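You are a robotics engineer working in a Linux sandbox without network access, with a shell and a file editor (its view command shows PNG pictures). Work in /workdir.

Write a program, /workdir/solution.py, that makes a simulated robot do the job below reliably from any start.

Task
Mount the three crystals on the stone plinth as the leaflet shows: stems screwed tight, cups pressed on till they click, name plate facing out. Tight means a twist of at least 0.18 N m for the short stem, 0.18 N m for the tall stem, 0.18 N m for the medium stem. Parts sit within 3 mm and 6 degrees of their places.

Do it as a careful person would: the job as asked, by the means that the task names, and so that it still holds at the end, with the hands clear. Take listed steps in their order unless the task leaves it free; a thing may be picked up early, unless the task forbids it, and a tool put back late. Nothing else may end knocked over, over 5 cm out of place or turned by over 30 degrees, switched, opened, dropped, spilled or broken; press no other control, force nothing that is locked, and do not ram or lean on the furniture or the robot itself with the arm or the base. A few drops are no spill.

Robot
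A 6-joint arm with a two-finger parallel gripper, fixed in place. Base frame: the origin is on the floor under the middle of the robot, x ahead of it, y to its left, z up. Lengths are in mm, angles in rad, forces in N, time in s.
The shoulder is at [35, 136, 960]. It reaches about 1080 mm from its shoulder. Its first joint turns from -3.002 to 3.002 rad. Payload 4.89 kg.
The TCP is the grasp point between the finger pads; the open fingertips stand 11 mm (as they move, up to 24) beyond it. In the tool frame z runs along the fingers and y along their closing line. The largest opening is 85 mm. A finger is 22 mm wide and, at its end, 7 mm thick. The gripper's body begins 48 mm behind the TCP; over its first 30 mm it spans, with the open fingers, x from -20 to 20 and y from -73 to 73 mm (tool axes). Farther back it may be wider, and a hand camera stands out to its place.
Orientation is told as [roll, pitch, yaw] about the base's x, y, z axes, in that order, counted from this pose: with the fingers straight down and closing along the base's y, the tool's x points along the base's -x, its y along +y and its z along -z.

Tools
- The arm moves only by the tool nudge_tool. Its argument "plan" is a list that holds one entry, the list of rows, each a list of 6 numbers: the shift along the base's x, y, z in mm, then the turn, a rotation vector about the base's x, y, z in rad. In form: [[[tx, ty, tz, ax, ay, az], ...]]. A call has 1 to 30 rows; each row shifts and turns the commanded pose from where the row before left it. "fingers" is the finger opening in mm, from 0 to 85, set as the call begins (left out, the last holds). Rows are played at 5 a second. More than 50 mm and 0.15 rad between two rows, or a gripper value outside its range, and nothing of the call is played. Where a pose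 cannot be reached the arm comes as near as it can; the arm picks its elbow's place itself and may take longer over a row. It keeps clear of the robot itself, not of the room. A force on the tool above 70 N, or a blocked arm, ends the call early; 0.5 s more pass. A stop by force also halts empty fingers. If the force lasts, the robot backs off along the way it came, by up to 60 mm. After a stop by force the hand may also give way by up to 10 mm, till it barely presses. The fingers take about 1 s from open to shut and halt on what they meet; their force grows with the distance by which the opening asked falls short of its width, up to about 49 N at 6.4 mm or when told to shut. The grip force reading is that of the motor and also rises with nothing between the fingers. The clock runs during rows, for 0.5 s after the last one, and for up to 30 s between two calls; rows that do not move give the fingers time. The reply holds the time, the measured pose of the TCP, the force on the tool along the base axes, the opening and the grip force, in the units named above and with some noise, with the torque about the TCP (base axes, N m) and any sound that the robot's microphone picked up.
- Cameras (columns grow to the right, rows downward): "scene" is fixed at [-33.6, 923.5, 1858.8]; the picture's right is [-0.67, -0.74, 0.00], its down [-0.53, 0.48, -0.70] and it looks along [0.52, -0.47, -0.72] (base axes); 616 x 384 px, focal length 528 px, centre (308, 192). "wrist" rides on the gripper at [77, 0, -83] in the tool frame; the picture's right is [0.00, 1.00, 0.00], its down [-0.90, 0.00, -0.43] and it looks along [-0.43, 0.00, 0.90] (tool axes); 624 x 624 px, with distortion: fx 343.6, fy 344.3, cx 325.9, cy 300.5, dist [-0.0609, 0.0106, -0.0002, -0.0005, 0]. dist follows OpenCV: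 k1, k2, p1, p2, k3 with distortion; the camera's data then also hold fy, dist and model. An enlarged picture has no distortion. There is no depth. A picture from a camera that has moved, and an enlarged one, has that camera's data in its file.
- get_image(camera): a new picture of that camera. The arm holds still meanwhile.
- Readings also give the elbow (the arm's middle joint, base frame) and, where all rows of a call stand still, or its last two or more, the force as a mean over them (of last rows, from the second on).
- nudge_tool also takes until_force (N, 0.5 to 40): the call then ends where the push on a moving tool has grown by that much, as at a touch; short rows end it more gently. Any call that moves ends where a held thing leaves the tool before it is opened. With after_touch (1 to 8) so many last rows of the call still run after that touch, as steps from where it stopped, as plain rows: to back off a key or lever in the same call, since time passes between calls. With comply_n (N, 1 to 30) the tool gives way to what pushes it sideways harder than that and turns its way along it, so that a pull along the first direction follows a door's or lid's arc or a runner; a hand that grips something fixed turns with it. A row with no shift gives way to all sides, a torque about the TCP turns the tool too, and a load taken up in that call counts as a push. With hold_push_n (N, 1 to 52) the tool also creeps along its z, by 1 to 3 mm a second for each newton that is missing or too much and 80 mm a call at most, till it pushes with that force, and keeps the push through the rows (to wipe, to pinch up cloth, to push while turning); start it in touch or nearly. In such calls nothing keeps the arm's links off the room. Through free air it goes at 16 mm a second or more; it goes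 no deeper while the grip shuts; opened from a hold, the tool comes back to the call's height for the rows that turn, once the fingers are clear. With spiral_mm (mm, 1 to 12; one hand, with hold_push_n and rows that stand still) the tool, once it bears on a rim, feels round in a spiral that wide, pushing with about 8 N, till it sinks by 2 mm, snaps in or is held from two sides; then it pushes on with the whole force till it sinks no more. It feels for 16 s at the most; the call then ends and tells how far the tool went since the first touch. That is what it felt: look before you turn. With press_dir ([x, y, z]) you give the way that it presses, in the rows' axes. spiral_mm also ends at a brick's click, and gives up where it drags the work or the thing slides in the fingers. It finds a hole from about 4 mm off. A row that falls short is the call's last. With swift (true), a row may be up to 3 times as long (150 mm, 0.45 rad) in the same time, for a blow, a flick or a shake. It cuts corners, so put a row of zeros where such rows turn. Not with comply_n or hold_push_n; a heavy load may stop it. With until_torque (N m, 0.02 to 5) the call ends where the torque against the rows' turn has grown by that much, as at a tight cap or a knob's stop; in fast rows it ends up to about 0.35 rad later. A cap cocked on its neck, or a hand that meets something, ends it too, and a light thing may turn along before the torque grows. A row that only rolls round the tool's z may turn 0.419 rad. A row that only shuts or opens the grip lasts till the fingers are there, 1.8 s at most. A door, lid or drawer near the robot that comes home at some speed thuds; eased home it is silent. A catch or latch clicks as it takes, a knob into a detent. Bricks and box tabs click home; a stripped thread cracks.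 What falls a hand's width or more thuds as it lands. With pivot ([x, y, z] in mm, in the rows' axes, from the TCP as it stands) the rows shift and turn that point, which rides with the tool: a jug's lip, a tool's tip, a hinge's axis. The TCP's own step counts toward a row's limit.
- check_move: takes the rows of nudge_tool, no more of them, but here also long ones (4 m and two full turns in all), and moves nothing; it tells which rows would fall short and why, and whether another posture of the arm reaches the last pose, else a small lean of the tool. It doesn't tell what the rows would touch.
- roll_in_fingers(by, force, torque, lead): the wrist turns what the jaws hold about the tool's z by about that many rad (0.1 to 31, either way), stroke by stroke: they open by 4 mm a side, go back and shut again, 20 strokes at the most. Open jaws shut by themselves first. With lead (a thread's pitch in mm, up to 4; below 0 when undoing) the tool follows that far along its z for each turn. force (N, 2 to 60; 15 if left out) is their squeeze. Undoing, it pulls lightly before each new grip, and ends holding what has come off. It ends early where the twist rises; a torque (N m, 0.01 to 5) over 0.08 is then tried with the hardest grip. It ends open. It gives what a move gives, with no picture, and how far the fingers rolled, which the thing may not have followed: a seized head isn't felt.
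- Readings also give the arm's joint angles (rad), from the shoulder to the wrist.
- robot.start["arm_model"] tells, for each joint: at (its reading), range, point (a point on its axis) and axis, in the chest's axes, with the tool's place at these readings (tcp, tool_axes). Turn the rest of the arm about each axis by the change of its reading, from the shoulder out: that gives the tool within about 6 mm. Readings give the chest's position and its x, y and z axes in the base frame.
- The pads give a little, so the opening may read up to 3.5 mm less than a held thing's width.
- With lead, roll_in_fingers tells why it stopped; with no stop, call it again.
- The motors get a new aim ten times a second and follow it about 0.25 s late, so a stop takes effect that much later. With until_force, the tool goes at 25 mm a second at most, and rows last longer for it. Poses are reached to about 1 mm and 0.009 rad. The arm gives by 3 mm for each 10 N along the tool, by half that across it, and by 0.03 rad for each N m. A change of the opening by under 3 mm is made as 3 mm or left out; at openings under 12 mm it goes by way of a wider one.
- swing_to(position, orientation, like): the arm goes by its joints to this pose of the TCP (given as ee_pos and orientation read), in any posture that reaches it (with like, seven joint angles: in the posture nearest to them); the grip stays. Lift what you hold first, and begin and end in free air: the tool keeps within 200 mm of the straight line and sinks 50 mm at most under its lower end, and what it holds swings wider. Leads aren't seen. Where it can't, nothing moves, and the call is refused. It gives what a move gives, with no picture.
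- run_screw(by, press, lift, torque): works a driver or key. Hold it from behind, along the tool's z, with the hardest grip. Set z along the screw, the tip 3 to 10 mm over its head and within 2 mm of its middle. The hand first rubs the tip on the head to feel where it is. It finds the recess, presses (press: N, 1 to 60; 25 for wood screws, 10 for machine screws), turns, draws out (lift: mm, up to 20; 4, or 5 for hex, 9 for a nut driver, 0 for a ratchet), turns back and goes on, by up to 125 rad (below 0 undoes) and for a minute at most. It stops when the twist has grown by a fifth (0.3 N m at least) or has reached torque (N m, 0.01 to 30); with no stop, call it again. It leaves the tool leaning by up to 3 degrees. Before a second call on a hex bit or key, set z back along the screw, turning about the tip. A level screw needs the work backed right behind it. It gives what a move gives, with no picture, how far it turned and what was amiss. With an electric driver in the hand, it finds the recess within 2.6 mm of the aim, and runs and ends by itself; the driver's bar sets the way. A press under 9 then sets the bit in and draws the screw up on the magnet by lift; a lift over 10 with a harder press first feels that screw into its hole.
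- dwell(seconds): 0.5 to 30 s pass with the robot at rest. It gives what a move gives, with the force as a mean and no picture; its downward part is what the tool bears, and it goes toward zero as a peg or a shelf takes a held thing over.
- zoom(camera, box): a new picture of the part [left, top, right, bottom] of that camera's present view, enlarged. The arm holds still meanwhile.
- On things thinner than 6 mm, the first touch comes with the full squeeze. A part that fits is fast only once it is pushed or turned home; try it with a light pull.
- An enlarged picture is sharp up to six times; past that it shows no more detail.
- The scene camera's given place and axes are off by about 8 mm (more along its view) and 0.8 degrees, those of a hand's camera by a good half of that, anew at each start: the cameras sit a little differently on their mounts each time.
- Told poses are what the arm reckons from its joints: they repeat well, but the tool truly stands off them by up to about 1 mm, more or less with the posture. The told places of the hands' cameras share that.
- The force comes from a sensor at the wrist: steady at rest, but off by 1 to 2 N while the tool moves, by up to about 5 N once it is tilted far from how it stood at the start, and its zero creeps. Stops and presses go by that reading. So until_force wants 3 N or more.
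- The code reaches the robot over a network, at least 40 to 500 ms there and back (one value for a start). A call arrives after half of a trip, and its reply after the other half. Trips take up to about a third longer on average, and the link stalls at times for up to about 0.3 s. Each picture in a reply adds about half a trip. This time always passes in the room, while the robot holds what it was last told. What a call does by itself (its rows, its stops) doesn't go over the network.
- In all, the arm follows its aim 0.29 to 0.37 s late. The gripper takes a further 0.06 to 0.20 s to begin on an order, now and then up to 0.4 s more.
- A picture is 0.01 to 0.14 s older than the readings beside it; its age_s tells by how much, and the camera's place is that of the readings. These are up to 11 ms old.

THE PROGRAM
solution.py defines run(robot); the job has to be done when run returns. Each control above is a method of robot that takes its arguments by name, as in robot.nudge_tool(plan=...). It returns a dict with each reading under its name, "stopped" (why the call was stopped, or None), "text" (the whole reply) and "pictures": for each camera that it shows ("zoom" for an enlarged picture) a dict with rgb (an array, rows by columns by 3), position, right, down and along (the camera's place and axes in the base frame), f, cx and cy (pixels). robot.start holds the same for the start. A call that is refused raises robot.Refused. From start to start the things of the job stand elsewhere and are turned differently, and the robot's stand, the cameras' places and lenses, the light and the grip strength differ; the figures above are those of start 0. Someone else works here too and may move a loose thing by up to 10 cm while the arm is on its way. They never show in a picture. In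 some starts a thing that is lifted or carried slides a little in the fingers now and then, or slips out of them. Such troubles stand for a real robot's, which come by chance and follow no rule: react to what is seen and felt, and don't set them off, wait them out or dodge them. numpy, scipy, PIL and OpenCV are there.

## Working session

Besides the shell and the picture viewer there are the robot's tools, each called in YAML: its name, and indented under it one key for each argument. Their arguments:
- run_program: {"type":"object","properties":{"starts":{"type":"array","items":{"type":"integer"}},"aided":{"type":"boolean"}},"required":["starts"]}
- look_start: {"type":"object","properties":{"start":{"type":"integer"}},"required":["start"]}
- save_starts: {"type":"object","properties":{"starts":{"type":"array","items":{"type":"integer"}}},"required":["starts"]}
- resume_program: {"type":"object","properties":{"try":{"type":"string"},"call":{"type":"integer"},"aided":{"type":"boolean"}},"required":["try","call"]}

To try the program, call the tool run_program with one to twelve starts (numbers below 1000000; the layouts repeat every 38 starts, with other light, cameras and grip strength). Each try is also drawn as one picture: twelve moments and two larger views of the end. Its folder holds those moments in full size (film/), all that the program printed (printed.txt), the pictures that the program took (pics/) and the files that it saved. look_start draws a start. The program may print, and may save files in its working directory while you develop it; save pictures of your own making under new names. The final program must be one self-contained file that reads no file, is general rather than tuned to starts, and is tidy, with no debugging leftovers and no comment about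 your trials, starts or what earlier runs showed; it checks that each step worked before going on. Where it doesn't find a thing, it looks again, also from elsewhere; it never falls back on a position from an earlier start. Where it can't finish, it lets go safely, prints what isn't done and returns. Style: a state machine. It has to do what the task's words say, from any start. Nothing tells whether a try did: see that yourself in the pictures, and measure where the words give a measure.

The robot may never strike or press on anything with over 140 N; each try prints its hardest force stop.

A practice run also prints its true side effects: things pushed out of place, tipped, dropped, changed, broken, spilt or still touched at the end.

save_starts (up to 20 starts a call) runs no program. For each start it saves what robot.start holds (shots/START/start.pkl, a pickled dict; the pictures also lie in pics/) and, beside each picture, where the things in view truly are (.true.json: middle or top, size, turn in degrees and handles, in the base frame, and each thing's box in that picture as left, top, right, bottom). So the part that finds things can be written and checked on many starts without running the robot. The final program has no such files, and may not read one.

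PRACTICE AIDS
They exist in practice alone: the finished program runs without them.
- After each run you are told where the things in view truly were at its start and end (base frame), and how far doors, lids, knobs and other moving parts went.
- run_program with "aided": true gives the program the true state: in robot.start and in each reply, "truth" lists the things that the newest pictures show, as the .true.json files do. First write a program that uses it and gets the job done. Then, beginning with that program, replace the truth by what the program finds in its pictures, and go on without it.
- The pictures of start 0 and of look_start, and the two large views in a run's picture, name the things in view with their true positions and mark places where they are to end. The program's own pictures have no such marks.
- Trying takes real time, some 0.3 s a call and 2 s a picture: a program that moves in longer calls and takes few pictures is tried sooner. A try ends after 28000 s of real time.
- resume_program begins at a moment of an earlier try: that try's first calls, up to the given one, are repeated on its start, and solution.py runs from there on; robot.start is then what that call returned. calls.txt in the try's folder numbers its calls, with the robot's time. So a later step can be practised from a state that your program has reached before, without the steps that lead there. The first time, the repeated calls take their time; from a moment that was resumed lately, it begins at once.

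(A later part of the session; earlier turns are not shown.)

run_program:
  starts: [1002,1010,1011,1012,1013,1014,1015,1016,1017,1018]

```text
start 1002: the program ran to its end; ended at 1557 s after 734 calls; force stops 0; side effects: none; picture: runs/057_start1002/film.png
truly, at the start (base frame, mm): stone plinth middle [920.0, 262.0, 764.0], turned -84.0 degrees; step plate middle [654.0, 182.0, 761.0], turned -76.0 degrees; name plate middle [956.0, 6.0, 765.0], turned -93.0 degrees; rose quartz ball middle [868.0, -113.0, 764.0], turned 41.0 degrees; amethyst point middle [791.0, -158.0, 778.0], turned -6.0 degrees; selenite tower middle [729.0, -74.0, 774.0], turned 114.0 degrees; short stem middle [622.0, 477.0, 753.0], turned 104.0 degrees; claw cup middle [766.0, 326.0, 757.0], turned -60.0 degrees; tall stem middle [608.0, 372.0, 750.0], turned 111.0 degrees; deep cup middle [691.0, 440.0, 766.0], turned 71.0 degrees; medium stem middle [645.0, 541.0, 753.0], turned -18.0 degrees; wide cup middle [731.0, 639.0, 750.0], turned -42.0 degrees
truly, at the end (base frame, mm): stone plinth middle [920.0, 262.0, 764.0], turned -84.0 degrees; step plate middle [934.0, 263.0, 776.0], turned -84.0 degrees; name plate middle [884.0, 258.0, 789.0], turned -84.0 degrees; rose quartz ball middle [925.0, 343.0, 864.0], turned 77.0 degrees; amethyst point middle [934.0, 264.0, 931.0], turned 66.0 degrees; selenite tower middle [943.0, 184.0, 897.0], turned 132.0 degrees; short stem middle [925.0, 343.0, 806.0], turned 145.0 degrees; claw cup middle [925.0, 343.0, 841.0], turned -68.0 degrees; tall stem middle [934.0, 263.0, 833.0], turned -125.0 degrees; deep cup middle [934.0, 263.0, 895.0], turned 58.0 degrees; medium stem middle [942.0, 184.0, 818.0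], turned 76.0 degrees; wide cup middle [942.0, 184.0, 860.0], turned -53.0 degrees
Mounted: step plate.
Mounted: short stem.
Mounted: tall stem.
Mounted: medium stem.
Setback: the claw cup is no longer where it was.
Setback: the claw cup is not where it was.
Mounted: claw cup.
Mounted: deep cup.
Mounted: wide cup.
Mounted: rose quartz ball.
Mounted: amethyst point.
Mounted: selenite tower.
Mounted: name plate.
The crystal stand is complete.

start 1010: the program ran to its end; ended at 1565 s after 801 calls; force stops 0; side effects: none; picture: runs/057_start1010/film.png
truly, at the start (base frame, mm): stone plinth middle [728.0, 273.0, 764.0], turned -81.0 degrees; step plate middle [551.0, 265.0, 761.0], turned -80.0 degrees; name plate middle [798.0, 44.0, 765.0], turned -91.0 degrees; rose quartz ball middle [755.0, -101.0, 764.0], turned -56.0 degrees; amethyst point middle [566.0, -117.0, 778.0], turned -145.0 degrees; selenite tower middle [862.0, 240.0, 774.0], turned -69.0 degrees; short stem middle [658.0, 572.0, 763.0], turned -69.0 degrees; claw cup middle [887.0, 570.0, 757.0], turned -100.0 degrees; tall stem middle [751.0, 417.0, 754.0], turned 93.0 degrees; deep cup middle [670.0, 671.0, 756.0], turned -15.0 degrees; medium stem middle [536.0, 430.0, 753.0], turned -116.0 degrees; wide cup middle [616.0, 432.0, 750.0], turned -3.0 degrees; plate rest middle [551.0, 265.0, 749.0], turned -80.0 degrees; peg board middle [690.0, 535.0, 749.0], turned -90.0 degrees
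truly, at the end (base frame, mm): stone plinth middle [728.0, 273.0, 764.0], turned -82.0 degrees; step plate middle [742.0, 275.0, 776.0], turned -82.0 degrees; name plate middle [693.0, 267.0, 789.0], turned -82.0 degrees; rose quartz ball middle [730.0, 354.0, 864.0], turned -33.0 degrees; amethyst point middle [742.0, 275.0, 931.0], turned -111.0 degrees; selenite tower middle [753.0, 196.0, 897.0], turned -88.0 degrees; short stem middle [730.0, 354.0, 806.0], turned -124.0 degrees; claw cup middle [730.0, 354.0, 841.0], turned -111.0 degrees; tall stem middle [742.0, 275.0, 833.0], turned 170.0 degrees; deep cup middle [742.0, 275.0, 895.0], turned -40.0 degrees; medium stem middle [753.0, 196.0, 818.0], turned 167.0 degrees; wide cup middle [753.0, 196.0, 860.0], turned -29.0 degrees; plate rest middle [551.0, 265.0, 749.0], turned -80.0 degrees; peg board middle [690.0, 535.0, 749.0], turned -90.0 degrees
Mounted: step plate.
Setback: the short stem left the fingers.
Mounted: short stem.
Mounted: tall stem.
Setback: the medium stem slid in the fingers.
Mounted: medium stem.
Setback: the claw cup is not fast yet.
Mounted: claw cup.
Mounted: deep cup.
Setback: the wide cup is not fast yet.
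Mounted: wide cup.
Setback: the rose quartz ball slid in the fingers.
Mounted: rose quartz ball.
Mounted: amethyst point.
Mounted: selenite tower.
Mounted: name plate.
The crystal stand is complete.

start 1011: the program ran to its end; ended at 1602 s after 794 calls; force stops 0; side effects: none; picture: runs/057_start1011/film.png
truly, at the start (base frame, mm): stone plinth middle [794.0, -84.0, 764.0], turned 90.0 degrees; step plate middle [579.0, -76.0, 761.0], turned -70.0 degrees; name plate middle [825.0, -366.0, 765.0], turned -81.0 degrees; rose quartz ball middle [545.0, -245.0, 764.0], turned 29.0 degrees; amethyst point middle [809.0, -258.0, 751.0], turned 26.0 degrees; selenite tower middle [573.0, -322.0, 774.0], turned -29.0 degrees; short stem middle [850.0, 233.0, 753.0], turned -45.0 degrees; claw cup middle [602.0, 141.0, 767.0], turned -113.0 degrees; tall stem middle [680.0, -76.0, 753.0], turned -94.0 degrees; deep cup middle [753.0, 264.0, 756.0], turned 90.0 degrees; medium stem middle [641.0, 315.0, 753.0], turned -167.0 degrees; wide cup middle [687.0, 24.0, 750.0], turned -79.0 degrees; plate rest middle [579.0, -76.0, 749.0], turned -70.0 degrees; peg board middle [661.0, 148.0, 749.0], turned -90.0 degrees
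truly, at the end (base frame, mm): stone plinth middle [794.0, -84.0, 764.0], turned 89.0 degrees; step plate middle [779.0, -84.0, 776.0], turned -91.0 degrees; name plate middle [830.0, -84.0, 789.0], turned 89.0 degrees; rose quartz ball middle [778.0, -164.0, 864.0], turned 44.0 degrees; amethyst point middle [780.0, -84.0, 931.0], turned 29.0 degrees; selenite tower middle [780.0, -4.0, 897.0], turned 8.0 degrees; short stem middle [778.0, -164.0, 806.0], turned 93.0 degrees; claw cup middle [778.0, -164.0, 841.0], turned -150.0 degrees; tall stem middle [780.0, -84.0, 833.0], turned 124.0 degrees; deep cup middle [780.0, -84.0, 895.0], turned 59.0 degrees; medium stem middle [781.0, -4.0, 818.0], turned 134.0 degrees; wide cup middle [781.0, -4.0, 860.0], turned -56.0 degrees; plate rest middle [579.0, -76.0, 749.0], turned -70.0 degrees; peg board middle [661.0, 148.0, 749.0], turned -90.0 degrees
Mounted: step plate.
Mounted: short stem.
Mounted: tall stem.
Mounted: medium stem.
Mounted: claw cup.
Setback: the deep cup is no longer where it was.
Setback: the deep cup is not where it was.
Mounted: deep cup.
Mounted: wide cup.
Mounted: rose quartz ball.
Mounted: amethyst point.
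Mounted: selenite tower.
Mounted: name plate.
The crystal stand is complete.

start 1012: the program ran to its end; ended at 1482 s after 688 calls; force stops 0; side effects: none; picture: runs/057_start1012/film.png
truly, at the start (base frame, mm): stone plinth middle [764.0, 228.0, 764.0], turned -92.0 degrees; step plate middle [648.0, 182.0, 761.0], turned -81.0 degrees; name plate middle [793.0, -35.0, 765.0], turned -84.0 degrees; rose quartz ball middle [711.0, -109.0, 774.0], turned 55.0 degrees; amethyst point middle [529.0, 74.0, 778.0], turned 30.0 degrees; selenite tower middle [524.0, -99.0, 774.0], turned -117.0 degrees; short stem middle [661.0, 393.0, 753.0], turned -96.0 degrees; claw cup middle [713.0, 645.0, 757.0], turned 17.0 degrees; tall stem middle [579.0, 495.0, 754.0], turned -166.0 degrees; deep cup middle [883.0, 263.0, 756.0], turned -70.0 degrees; medium stem middle [593.0, 406.0, 753.0], turned -110.0 degrees; wide cup middle [734.0, 444.0, 760.0], turned 165.0 degrees; peg board middle [729.0, 490.0, 749.0], turned -90.0 degrees; plate rest middle [648.0, 182.0, 749.0], turned -81.0 degrees
truly, at the end (base frame, mm): stone plinth middle [764.0, 228.0, 764.0], turned -92.0 degrees; step plate middle [779.0, 227.0, 776.0], turned -92.0 degrees; name plate middle [729.0, 229.0, 789.0], turned -92.0 degrees; rose quartz ball middle [782.0, 307.0, 864.0], turned 98.0 degrees; amethyst point middle [779.0, 227.0, 931.0], turned 57.0 degrees; selenite tower middle [776.0, 147.0, 897.0], turned -78.0 degrees; short stem middle [782.0, 307.0, 806.0], turned 35.0 degrees; claw cup middle [782.0, 307.0, 841.0], turned -17.0 degrees; tall stem middle [778.0, 227.0, 833.0], turned 92.0 degrees; deep cup middle [778.0, 227.0, 895.0],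 turned -71.0 degrees; medium stem middle [775.0, 147.0, 818.0], turned 176.0 degrees; wide cup middle [775.0, 147.0, 860.0], turned 119.0 degrees; peg board middle [729.0, 490.0, 749.0], turned -90.0 degrees; plate rest middle [648.0, 182.0, 749.0], turned -81.0 degrees
Mounted: step plate.
Mounted: short stem.
Mounted: tall stem.
Mounted: medium stem.
Mounted: claw cup.
Mounted: deep cup.
Mounted: wide cup.
Mounted: rose quartz ball.
Mounted: amethyst point.
Mounted: selenite tower.
Mounted: name plate.
The crystal stand is complete.

start 1013: the program ran to its end; ended at 1473 s after 651 calls; force stops 0; side effects: none; picture: runs/057_start1013/film.png
truly, at the start (base frame, mm): stone plinth middle [728.0, -305.0, 764.0], turned -109.0 degrees; step plate middle [575.0, -363.0, 761.0], turned -84.0 degrees; name plate middle [713.0, -604.0, 765.0], turned -78.0 degrees; rose quartz ball middle [468.0, -362.0, 764.0], turned 70.0 degrees; amethyst point middle [493.0, -256.0, 778.0], turned -43.0 degrees; selenite tower middle [819.0, -514.0, 774.0], turned -61.0 degrees; short stem middle [589.0, -196.0, 753.0], turned 164.0 degrees; claw cup middle [488.0, -63.0, 757.0], turned 96.0 degrees; tall stem middle [818.0, -127.0, 753.0], turned -132.0 degrees; deep cup middle [905.0, -65.0, 756.0], turned 87.0 degrees; medium stem middle [522.0, -148.0, 753.0], turned 170.0 degrees; wide cup middle [663.0, 76.0, 750.0], turned 124.0 degrees; blue lead middle [555.0, 190.0, 743.0]; blue plug middle [648.0, 154.0, 746.0], turned -90.0 degrees; blue plug middle [648.0, 226.0, 746.0], turned -90.0 degrees; green plug middle [648.0, 284.0, 746.0], turned -90.0 degrees
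truly, at the end (base frame, mm): stone plinth middle [727.0, -305.0, 764.0], turned -109.0 degrees; step plate middle [741.0, -309.0, 776.0], turned -109.0 degrees; name plate middle [694.0, -294.0, 789.0], turned -109.0 degrees; rose quartz ball middle [766.0, -233.0, 864.0], turned 97.0 degrees; amethyst point middle [741.0, -309.0, 931.0], turned -33.0 degrees; selenite tower middle [715.0, -385.0, 897.0], turned -64.0 degrees; short stem middle [766.0, -233.0, 806.0], turned 171.0 degrees; claw cup middle [766.0, -233.0, 841.0], turned 72.0 degrees; tall stem middle [741.0, -309.0, 833.0], turned 88.0 degrees; deep cup middle [741.0, -309.0, 895.0], turned 64.0 degrees; medium stem middle [715.0, -385.0, 818.0], turned 153.0 degrees; wide cup middle [715.0, -385.0, 860.0], turned 94.0 degrees; blue lead middle [555.0, 190.0, 743.0]; blue plug middle [648.0, 154.0, 746.0], turned -90.0 degrees; blue plug middle [648.0, 226.0, 746.0], turned -90.0 degrees; green plug middle [648.0, 284.0, 746.0], turned -90.0 degrees
Mounted: step plate.
Mounted: short stem.
Mounted: tall stem.
Mounted: medium stem.
Mounted: claw cup.
Mounted: deep cup.
Mounted: wide cup.
Mounted: rose quartz ball.
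Mounted: amethyst point.
Mounted: selenite tower.
Mounted: name plate.
The crystal stand is complete.

start 1014: the program ran to its end; ended at 1655 s after 792 calls; force stops 0; side effects: none; picture: runs/057_start1014/film.png
truly, at the start (base frame, mm): stone plinth middle [730.0, 203.0, 764.0], turned -69.0 degrees; step plate middle [583.0, 198.0, 761.0], turned -89.0 degrees; name plate middle [792.0, -39.0, 765.0], turned -89.0 degrees; rose quartz ball middle [492.0, 290.0, 764.0], turned 142.0 degrees; amethyst point middle [730.0, -86.0, 788.0], turned -17.0 degrees; selenite tower middle [559.0, 11.0, 774.0], turned -40.0 degrees; short stem middle [709.0, 379.0, 753.0], turned -82.0 degrees; claw cup middle [852.0, 526.0, 757.0], turned -9.0 degrees; tall stem middle [673.0, 620.0, 753.0], turned 12.0 degrees; deep cup middle [816.0, 614.0, 756.0], turned -3.0 degrees; medium stem middle [849.0, 422.0, 753.0], turned -7.0 degrees; wide cup middle [513.0, 438.0, 750.0], turned -35.0 degrees; plate rest middle [583.0, 198.0, 749.0], turned -89.0 degrees; peg board middle [690.0, 485.0, 749.0], turned -90.0 degrees
truly, at the end (base frame, mm): stone plinth middle [730.0, 203.0, 764.0], turned -69.0 degrees; step plate middle [743.0, 209.0, 776.0], turned -69.0 degrees; name plate middle [696.0, 191.0, 789.0], turned -69.0 degrees; rose quartz ball middle [714.0, 283.0, 864.0], turned 134.0 degrees; amethyst point middle [743.0, 208.0, 931.0], turned 6.0 degrees; selenite tower middle [772.0, 133.0, 897.0], turned -18.0 degrees; short stem middle [714.0, 283.0, 806.0], turned 143.0 degrees; claw cup middle [714.0, 283.0, 841.0], turned -39.0 degrees; tall stem middle [743.0, 208.0, 833.0], turned 150.0 degrees; deep cup middle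 [743.0, 208.0, 895.0], turned -29.0 degrees; medium stem middle [772.0, 134.0, 818.0], turned 129.0 degrees; wide cup middle [772.0, 134.0, 860.0], turned -33.0 degrees; plate rest middle [583.0, 198.0, 749.0], turned -89.0 degrees; peg board middle [690.0, 485.0, 749.0], turned -90.0 degrees
Mounted: step plate.
Setback: the short stem slid in the fingers.
Mounted: short stem.
Mounted: tall stem.
Mounted: medium stem.
Mounted: claw cup.
Mounted: deep cup.
Setback: the wide cup is not fast yet.
Mounted: wide cup.
Mounted: rose quartz ball.
Mounted: amethyst point.
Setback: the selenite tower slid in the fingers.
Mounted: selenite tower.
Mounted: name plate.
The crystal stand is complete.

start 1015: the program ran to its end; ended at 1749 s after 736 calls; force stops 0; side effects: none; picture: runs/057_start1015/film.png
truly, at the start (base frame, mm): stone plinth middle [539.0, -469.0, 764.0], turned -148.0 degrees; step plate middle [417.0, -365.0, 761.0], turned -128.0 degrees; name plate middle [451.0, -711.0, 765.0], turned -128.0 degrees; rose quartz ball middle [256.0, -526.0, 764.0], turned 49.0 degrees; amethyst point middle [172.0, -706.0, 778.0], turned 91.0 degrees; selenite tower middle [353.0, -678.0, 784.0], turned -172.0 degrees; short stem middle [868.0, -306.0, 753.0], turned 38.0 degrees; claw cup middle [794.0, -213.0, 757.0], turned -87.0 degrees; tall stem middle [721.0, -133.0, 753.0], turned 96.0 degrees; deep cup middle [691.0, -365.0, 766.0], turned -29.0 degrees; medium stem middle [562.0, -250.0, 753.0], turned 126.0 degrees; wide cup middle [603.0, -177.0, 750.0], turned 169.0 degrees; crystal board middle [392.0, -665.0, 749.0], turned -128.0 degrees
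truly, at the end (base frame, mm): stone plinth middle [539.0, -469.0, 764.0], turned -148.0 degrees; step plate middle [547.0, -481.0, 776.0], turned -148.0 degrees; name plate middle [520.0, -439.0, 789.0], turned -148.0 degrees; rose quartz ball middle [615.0, -439.0, 864.0], turned 95.0 degrees; amethyst point middle [546.0, -481.0, 931.0], turned 137.0 degrees; selenite tower middle [479.0, -524.0, 897.0], turned -178.0 degrees; short stem middle [615.0, -439.0, 806.0], turned 100.0 degrees; claw cup middle [615.0, -439.0, 841.0], turned -177.0 degrees; tall stem middle [547.0, -481.0, 833.0], turned 167.0 degrees; deep cup middle [547.0, -481.0, 895.0], turned -42.0 degrees; medium stem middle [479.0, -523.0, 818.0], turned 132.0 degrees; wide cup middle [479.0, -523.0, 860.0], turned 142.0 degrees; crystal board middle [392.0, -665.0, 749.0], turned -128.0 degrees
Setback: the step plate left the fingers.
Mounted: step plate.
Mounted: short stem.
Mounted: tall stem.
Mounted: medium stem.
Mounted: claw cup.
Mounted: deep cup.
Mounted: wide cup.
Mounted: rose quartz ball.
Setback: the amethyst point slid in the fingers.
Mounted: amethyst point.
Mounted: selenite tower.
Mounted: name plate.
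The crystal stand is complete.

start 1016: the program ran to its end; ended at 1653 s after 684 calls; force stops 0; side effects: none; picture: runs/057_start1016/film.png
truly, at the start (base frame, mm): stone plinth middle [664.0, -24.0, 764.0], turned -101.0 degrees; step plate middle [545.0, -45.0, 761.0], turned -90.0 degrees; name plate middle [750.0, -269.0, 765.0], turned -56.0 degrees; rose quartz ball middle [502.0, -412.0, 764.0], turned -50.0 degrees; amethyst point middle [524.0, -193.0, 778.0], turned -13.0 degrees; selenite tower middle [458.0, -102.0, 774.0], turned 121.0 degrees; short stem middle [503.0, 240.0, 753.0], turned 28.0 degrees; claw cup middle [453.0, 77.0, 757.0], turned -113.0 degrees; tall stem middle [886.0, 90.0, 753.0], turned -136.0 degrees; deep cup middle [874.0, 284.0, 756.0], turned -77.0 degrees; medium stem middle [671.0, 197.0, 763.0], turned -125.0 degrees; wide cup middle [836.0, 221.0, 750.0], turned 65.0 degrees; plate rest middle [545.0, -45.0, 749.0], turned -90.0 degrees; crystal board middle [688.0, -311.0, 749.0], turned -56.0 degrees
truly, at the end (base frame, mm): stone plinth middle [664.0, -23.0, 764.0], turned -100.0 degrees; step plate middle [678.0, -25.0, 776.0], turned -100.0 degrees; name plate middle [628.0, -17.0, 789.0], turned -101.0 degrees; rose quartz ball middle [692.0, 53.0, 864.0], turned 0.0 degrees; amethyst point middle [678.0, -26.0, 931.0], turned 5.0 degrees; selenite tower middle [663.0, -105.0, 897.0], turned 130.0 degrees; short stem middle [692.0, 53.0, 806.0], turned -153.0 degrees; claw cup middle [692.0, 53.0, 841.0], turned -100.0 degrees; tall stem middle [677.0, -26.0, 833.0], turned -179.0 degrees; deep cup middle [677.0, -26.0, 895.0], turned -111.0 degrees; medium stem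 middle [663.0, -104.0, 818.0], turned 74.0 degrees; wide cup middle [663.0, -104.0, 860.0], turned 37.0 degrees; plate rest middle [545.0, -45.0, 749.0], turned -90.0 degrees; crystal board middle [688.0, -311.0, 749.0], turned -56.0 degrees
Mounted: step plate.
Mounted: short stem.
Mounted: tall stem.
Mounted: medium stem.
Mounted: claw cup.
Mounted: deep cup.
Mounted: wide cup.
Mounted: rose quartz ball.
Mounted: amethyst point.
Mounted: selenite tower.
Mounted: name plate.
The crystal stand is complete.

start 1017: the program ran to its end; ended at 1584 s after 756 calls; force stops 0; side effects: none; picture: runs/057_start1017/film.png
truly, at the start (base frame, mm): stone plinth middle [750.0, 252.0, 764.0], turned -62.0 degrees; step plate middle [593.0, 272.0, 761.0], turned -88.0 degrees; name plate middle [775.0, 12.0, 765.0], turned -88.0 degrees; rose quartz ball middle [848.0, -6.0, 764.0], turned -155.0 degrees; amethyst point middle [527.0, -4.0, 778.0], turned -66.0 degrees; selenite tower middle [547.0, 54.0, 774.0], turned -146.0 degrees; short stem middle [630.0, 560.0, 763.0], turned 66.0 degrees; claw cup middle [709.0, 455.0, 757.0], turned 141.0 degrees; tall stem middle [555.0, 520.0, 753.0], turned 30.0 degrees; deep cup middle [609.0, 433.0, 756.0], turned 111.0 degrees; medium stem middle [843.0, 555.0, 753.0], turned 67.0 degrees; wide cup middle [763.0, 615.0, 760.0], turned -55.0 degrees; plate rest middle [593.0, 272.0, 749.0], turned -88.0 degrees
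truly, at the end (base frame, mm): stone plinth middle [750.0, 252.0, 764.0], turned -62.0 degrees; step plate middle [763.0, 259.0, 776.0], turned -62.0 degrees; name plate middle [718.0, 235.0, 789.0], turned -62.0 degrees; rose quartz ball middle [724.0, 329.0, 864.0], turned -141.0 degrees; amethyst point middle [763.0, 258.0, 931.0], turned -47.0 degrees; selenite tower middle [800.0, 188.0, 897.0], turned -136.0 degrees; short stem middle [724.0, 329.0, 806.0], turned 47.0 degrees; claw cup middle [724.0, 329.0, 841.0], turned 148.0 degrees; tall stem middle [762.0, 258.0, 833.0], turned -177.0 degrees; deep cup middle [762.0, 258.0, 895.0], turned 103.0 degrees; medium stem middle [800.0, 188.0, 818.0], turned 168.0 degrees; wide cup middle [800.0, 188.0, 860.0], turned -87.0 degrees; plate rest middle [593.0, 272.0, 749.0], turned -88.0 degrees
Mounted: step plate.
Mounted: short stem.
Mounted: tall stem.
Mounted: medium stem.
Mounted: claw cup.
Mounted: deep cup.
Setback: the wide cup is nowhere to be seen.
Mounted: wide cup.
Mounted: rose quartz ball.
Mounted: amethyst point.
Mounted: selenite tower.
Mounted: name plate.
The crystal stand is complete.

start 1018: the program ran to its end; ended at 1468 s after 719 calls; force stops 0; side effects: none; picture: runs/057_start1018/film.png
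truly, at the start (base frame, mm): stone plinth middle [875.0, 31.0, 764.0], turned -76.0 degrees; step plate middle [689.0, -5.0, 761.0], turned -98.0 degrees; name plate middle [939.0, -238.0, 765.0], turned -92.0 degrees; rose quartz ball middle [649.0, -310.0, 764.0], turned 77.0 degrees; amethyst point middle [598.0, 32.0, 778.0], turned 92.0 degrees; selenite tower middle [701.0, -239.0, 758.0], turned -99.0 degrees; short stem middle [635.0, 152.0, 753.0], turned 88.0 degrees; claw cup middle [799.0, 423.0, 757.0], turned 52.0 degrees; tall stem middle [731.0, 187.0, 758.0], turned -61.0 degrees; deep cup middle [627.0, 259.0, 756.0], turned -59.0 degrees; medium stem middle [647.0, 336.0, 753.0], turned -102.0 degrees; wide cup middle [825.0, 279.0, 760.0], turned -123.0 degrees; plate rest middle [689.0, -5.0, 749.0], turned -98.0 degrees; crystal board middle [864.0, -236.0, 749.0], turned -92.0 degrees
truly, at the end (base frame, mm): stone plinth middle [875.0, 31.0, 764.0], turned -76.0 degrees; step plate middle [888.0, 34.0, 776.0], turned -76.0 degrees; name plate middle [840.0, 22.0, 789.0], turned -76.0 degrees; rose quartz ball middle [869.0, 112.0, 864.0], turned 106.0 degrees; amethyst point middle [889.0, 34.0, 931.0], turned 89.0 degrees; selenite tower middle [908.0, -43.0, 897.0], turned 148.0 degrees; short stem middle [869.0, 112.0, 806.0], turned 169.0 degrees; claw cup middle [869.0, 112.0, 841.0], turned 29.0 degrees; tall stem middle [888.0, 34.0, 833.0], turned 140.0 degrees; deep cup middle [888.0, 34.0, 895.0], turned -77.0 degrees; medium stem middle [908.0, -44.0, 818.0], turned 174.0 degrees; wide cup middle [908.0, -44.0, 860.0], turned -143.0 degrees; plate rest middle [689.0, -5.0, 749.0], turned -98.0 degrees; crystal board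 middle [864.0, -236.0, 749.0], turned -92.0 degrees
Mounted: step plate.
Mounted: short stem.
Mounted: tall stem.
Mounted: medium stem.
Mounted: claw cup.
Mounted: deep cup.
Mounted: wide cup.
Setback: the rose quartz ball slid in the fingers.
Mounted: rose quartz ball.
Mounted: amethyst point.
Mounted: selenite tower.
Mounted: name plate.
The crystal stand is complete.
```

View /workdir/runs/057_start1011/film.png

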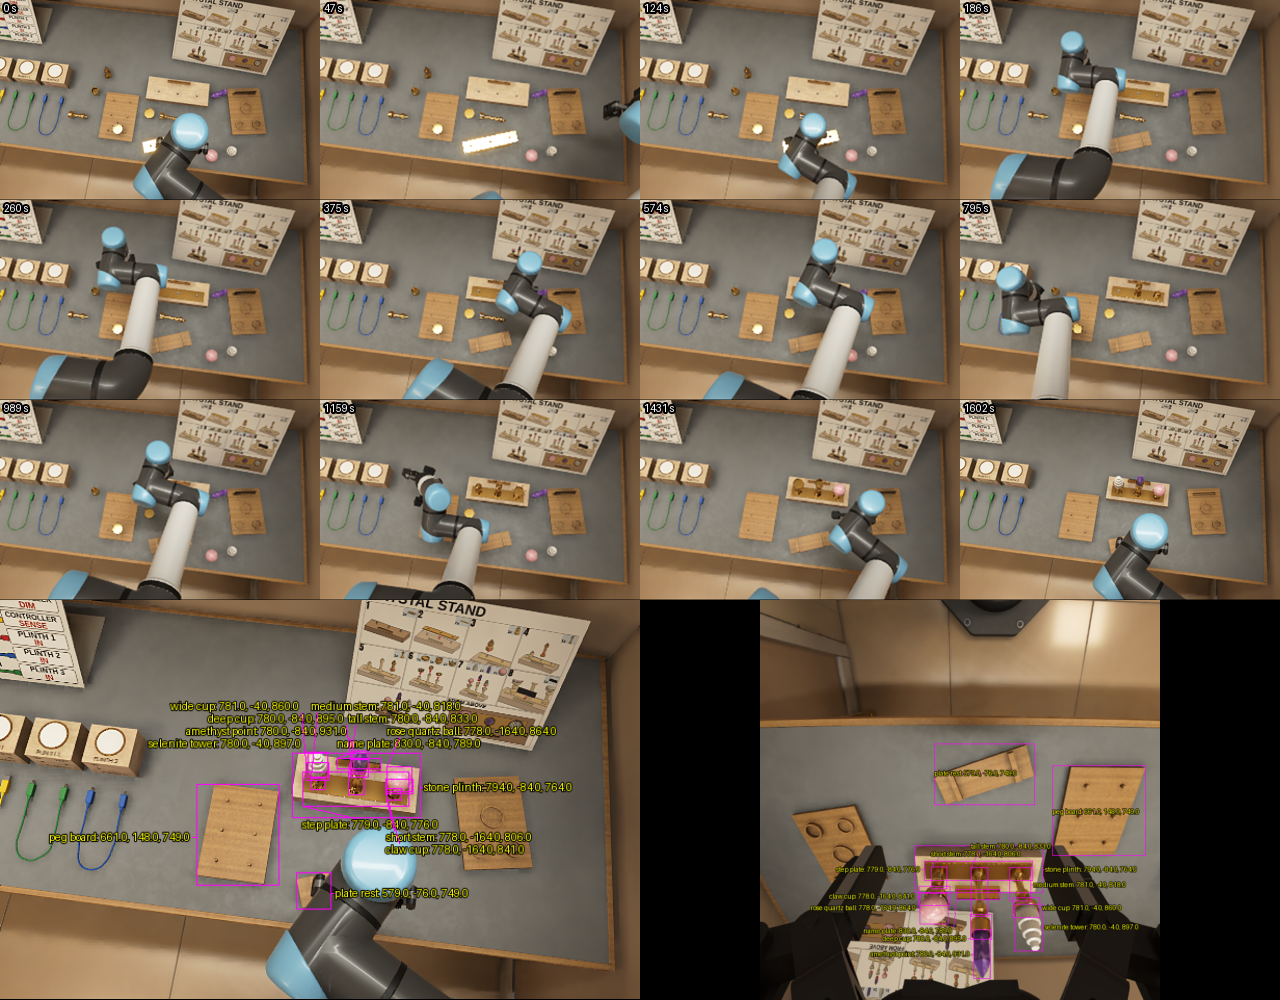

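```bash
cd /workdir && grep -n -i "step plate\|PLATE" src/b_shapes.py | head -40; ls runs/057_start1011 runs/057_start1011/film | head -40; ls runs/057_start1011/pics | wc -l
```

```text
75:class NamePlate(Flat):
76:    """A thin plate on its long edge. Its black front looks toward -y; its back is brass and its rim glossy."""
228:PLATE_THICKNESS, BOARD_TOP, REST_TOP, CUP_FLOOR, PIN_LENGTH = 5.0, 10.0, 19.0, 14.0, 9.0
233:LYING = Pose((0, 15, 1.5), turn(np.pi / 2 * X))  # the name plate, flat with its middle over the origin
237:FIXTURES = ("crystal board", "peg board", "plate rest")
238:TOPS = {"peg board": BOARD_TOP, "crystal board": BOARD_TOP, "plate rest": BOARD_TOP, "plinth": PLINTH_TOP + 3}
260:    "plate rest": Flat([rectangle(85, 30, 9, 5)], [box(85, 30, 0, 10)] + [box(5, 30, 0, REST_TOP, x) for x in (-55, 55)],
262:    "step plate": Flat([rectangle(110, 22, PLATE_THICKNESS, 4)]
263:                       + [circle((x, 0, PLATE_THICKNESS), 4.8, 2) for x in STUDS],
264:                       [box(110, 22, 0, PLATE_THICKNESS)], "brass", sheet(104, 17, PLATE_THICKNESS)),
265:    "name plate": NamePlate(45, 1.5, 30),
282:SEATS = {"step plate": np.array([0, STUD_Y, PLINTH_TOP])}
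283:SEATS |= {name: np.array([x, STUD_Y, PLINTH_TOP + PLATE_THICKNESS]) for name, x in zip(STEMS, STUDS)}
287:SEATS["name plate"] = np.array([0, SLOT_Y, PLINTH_TOP])
runs/057_start1011:
calls.txt
film
film.png
pics
printed.txt
solution.py

runs/057_start1011/film:
00_0s.png
01_47s.png
02_124s.png
03_186s.png
04_260s.png
05_375s.png
06_574s.png
07_795s.png
08_989s.png
09_1159s.png
10_1431s.png
11_1602s.png
434
```

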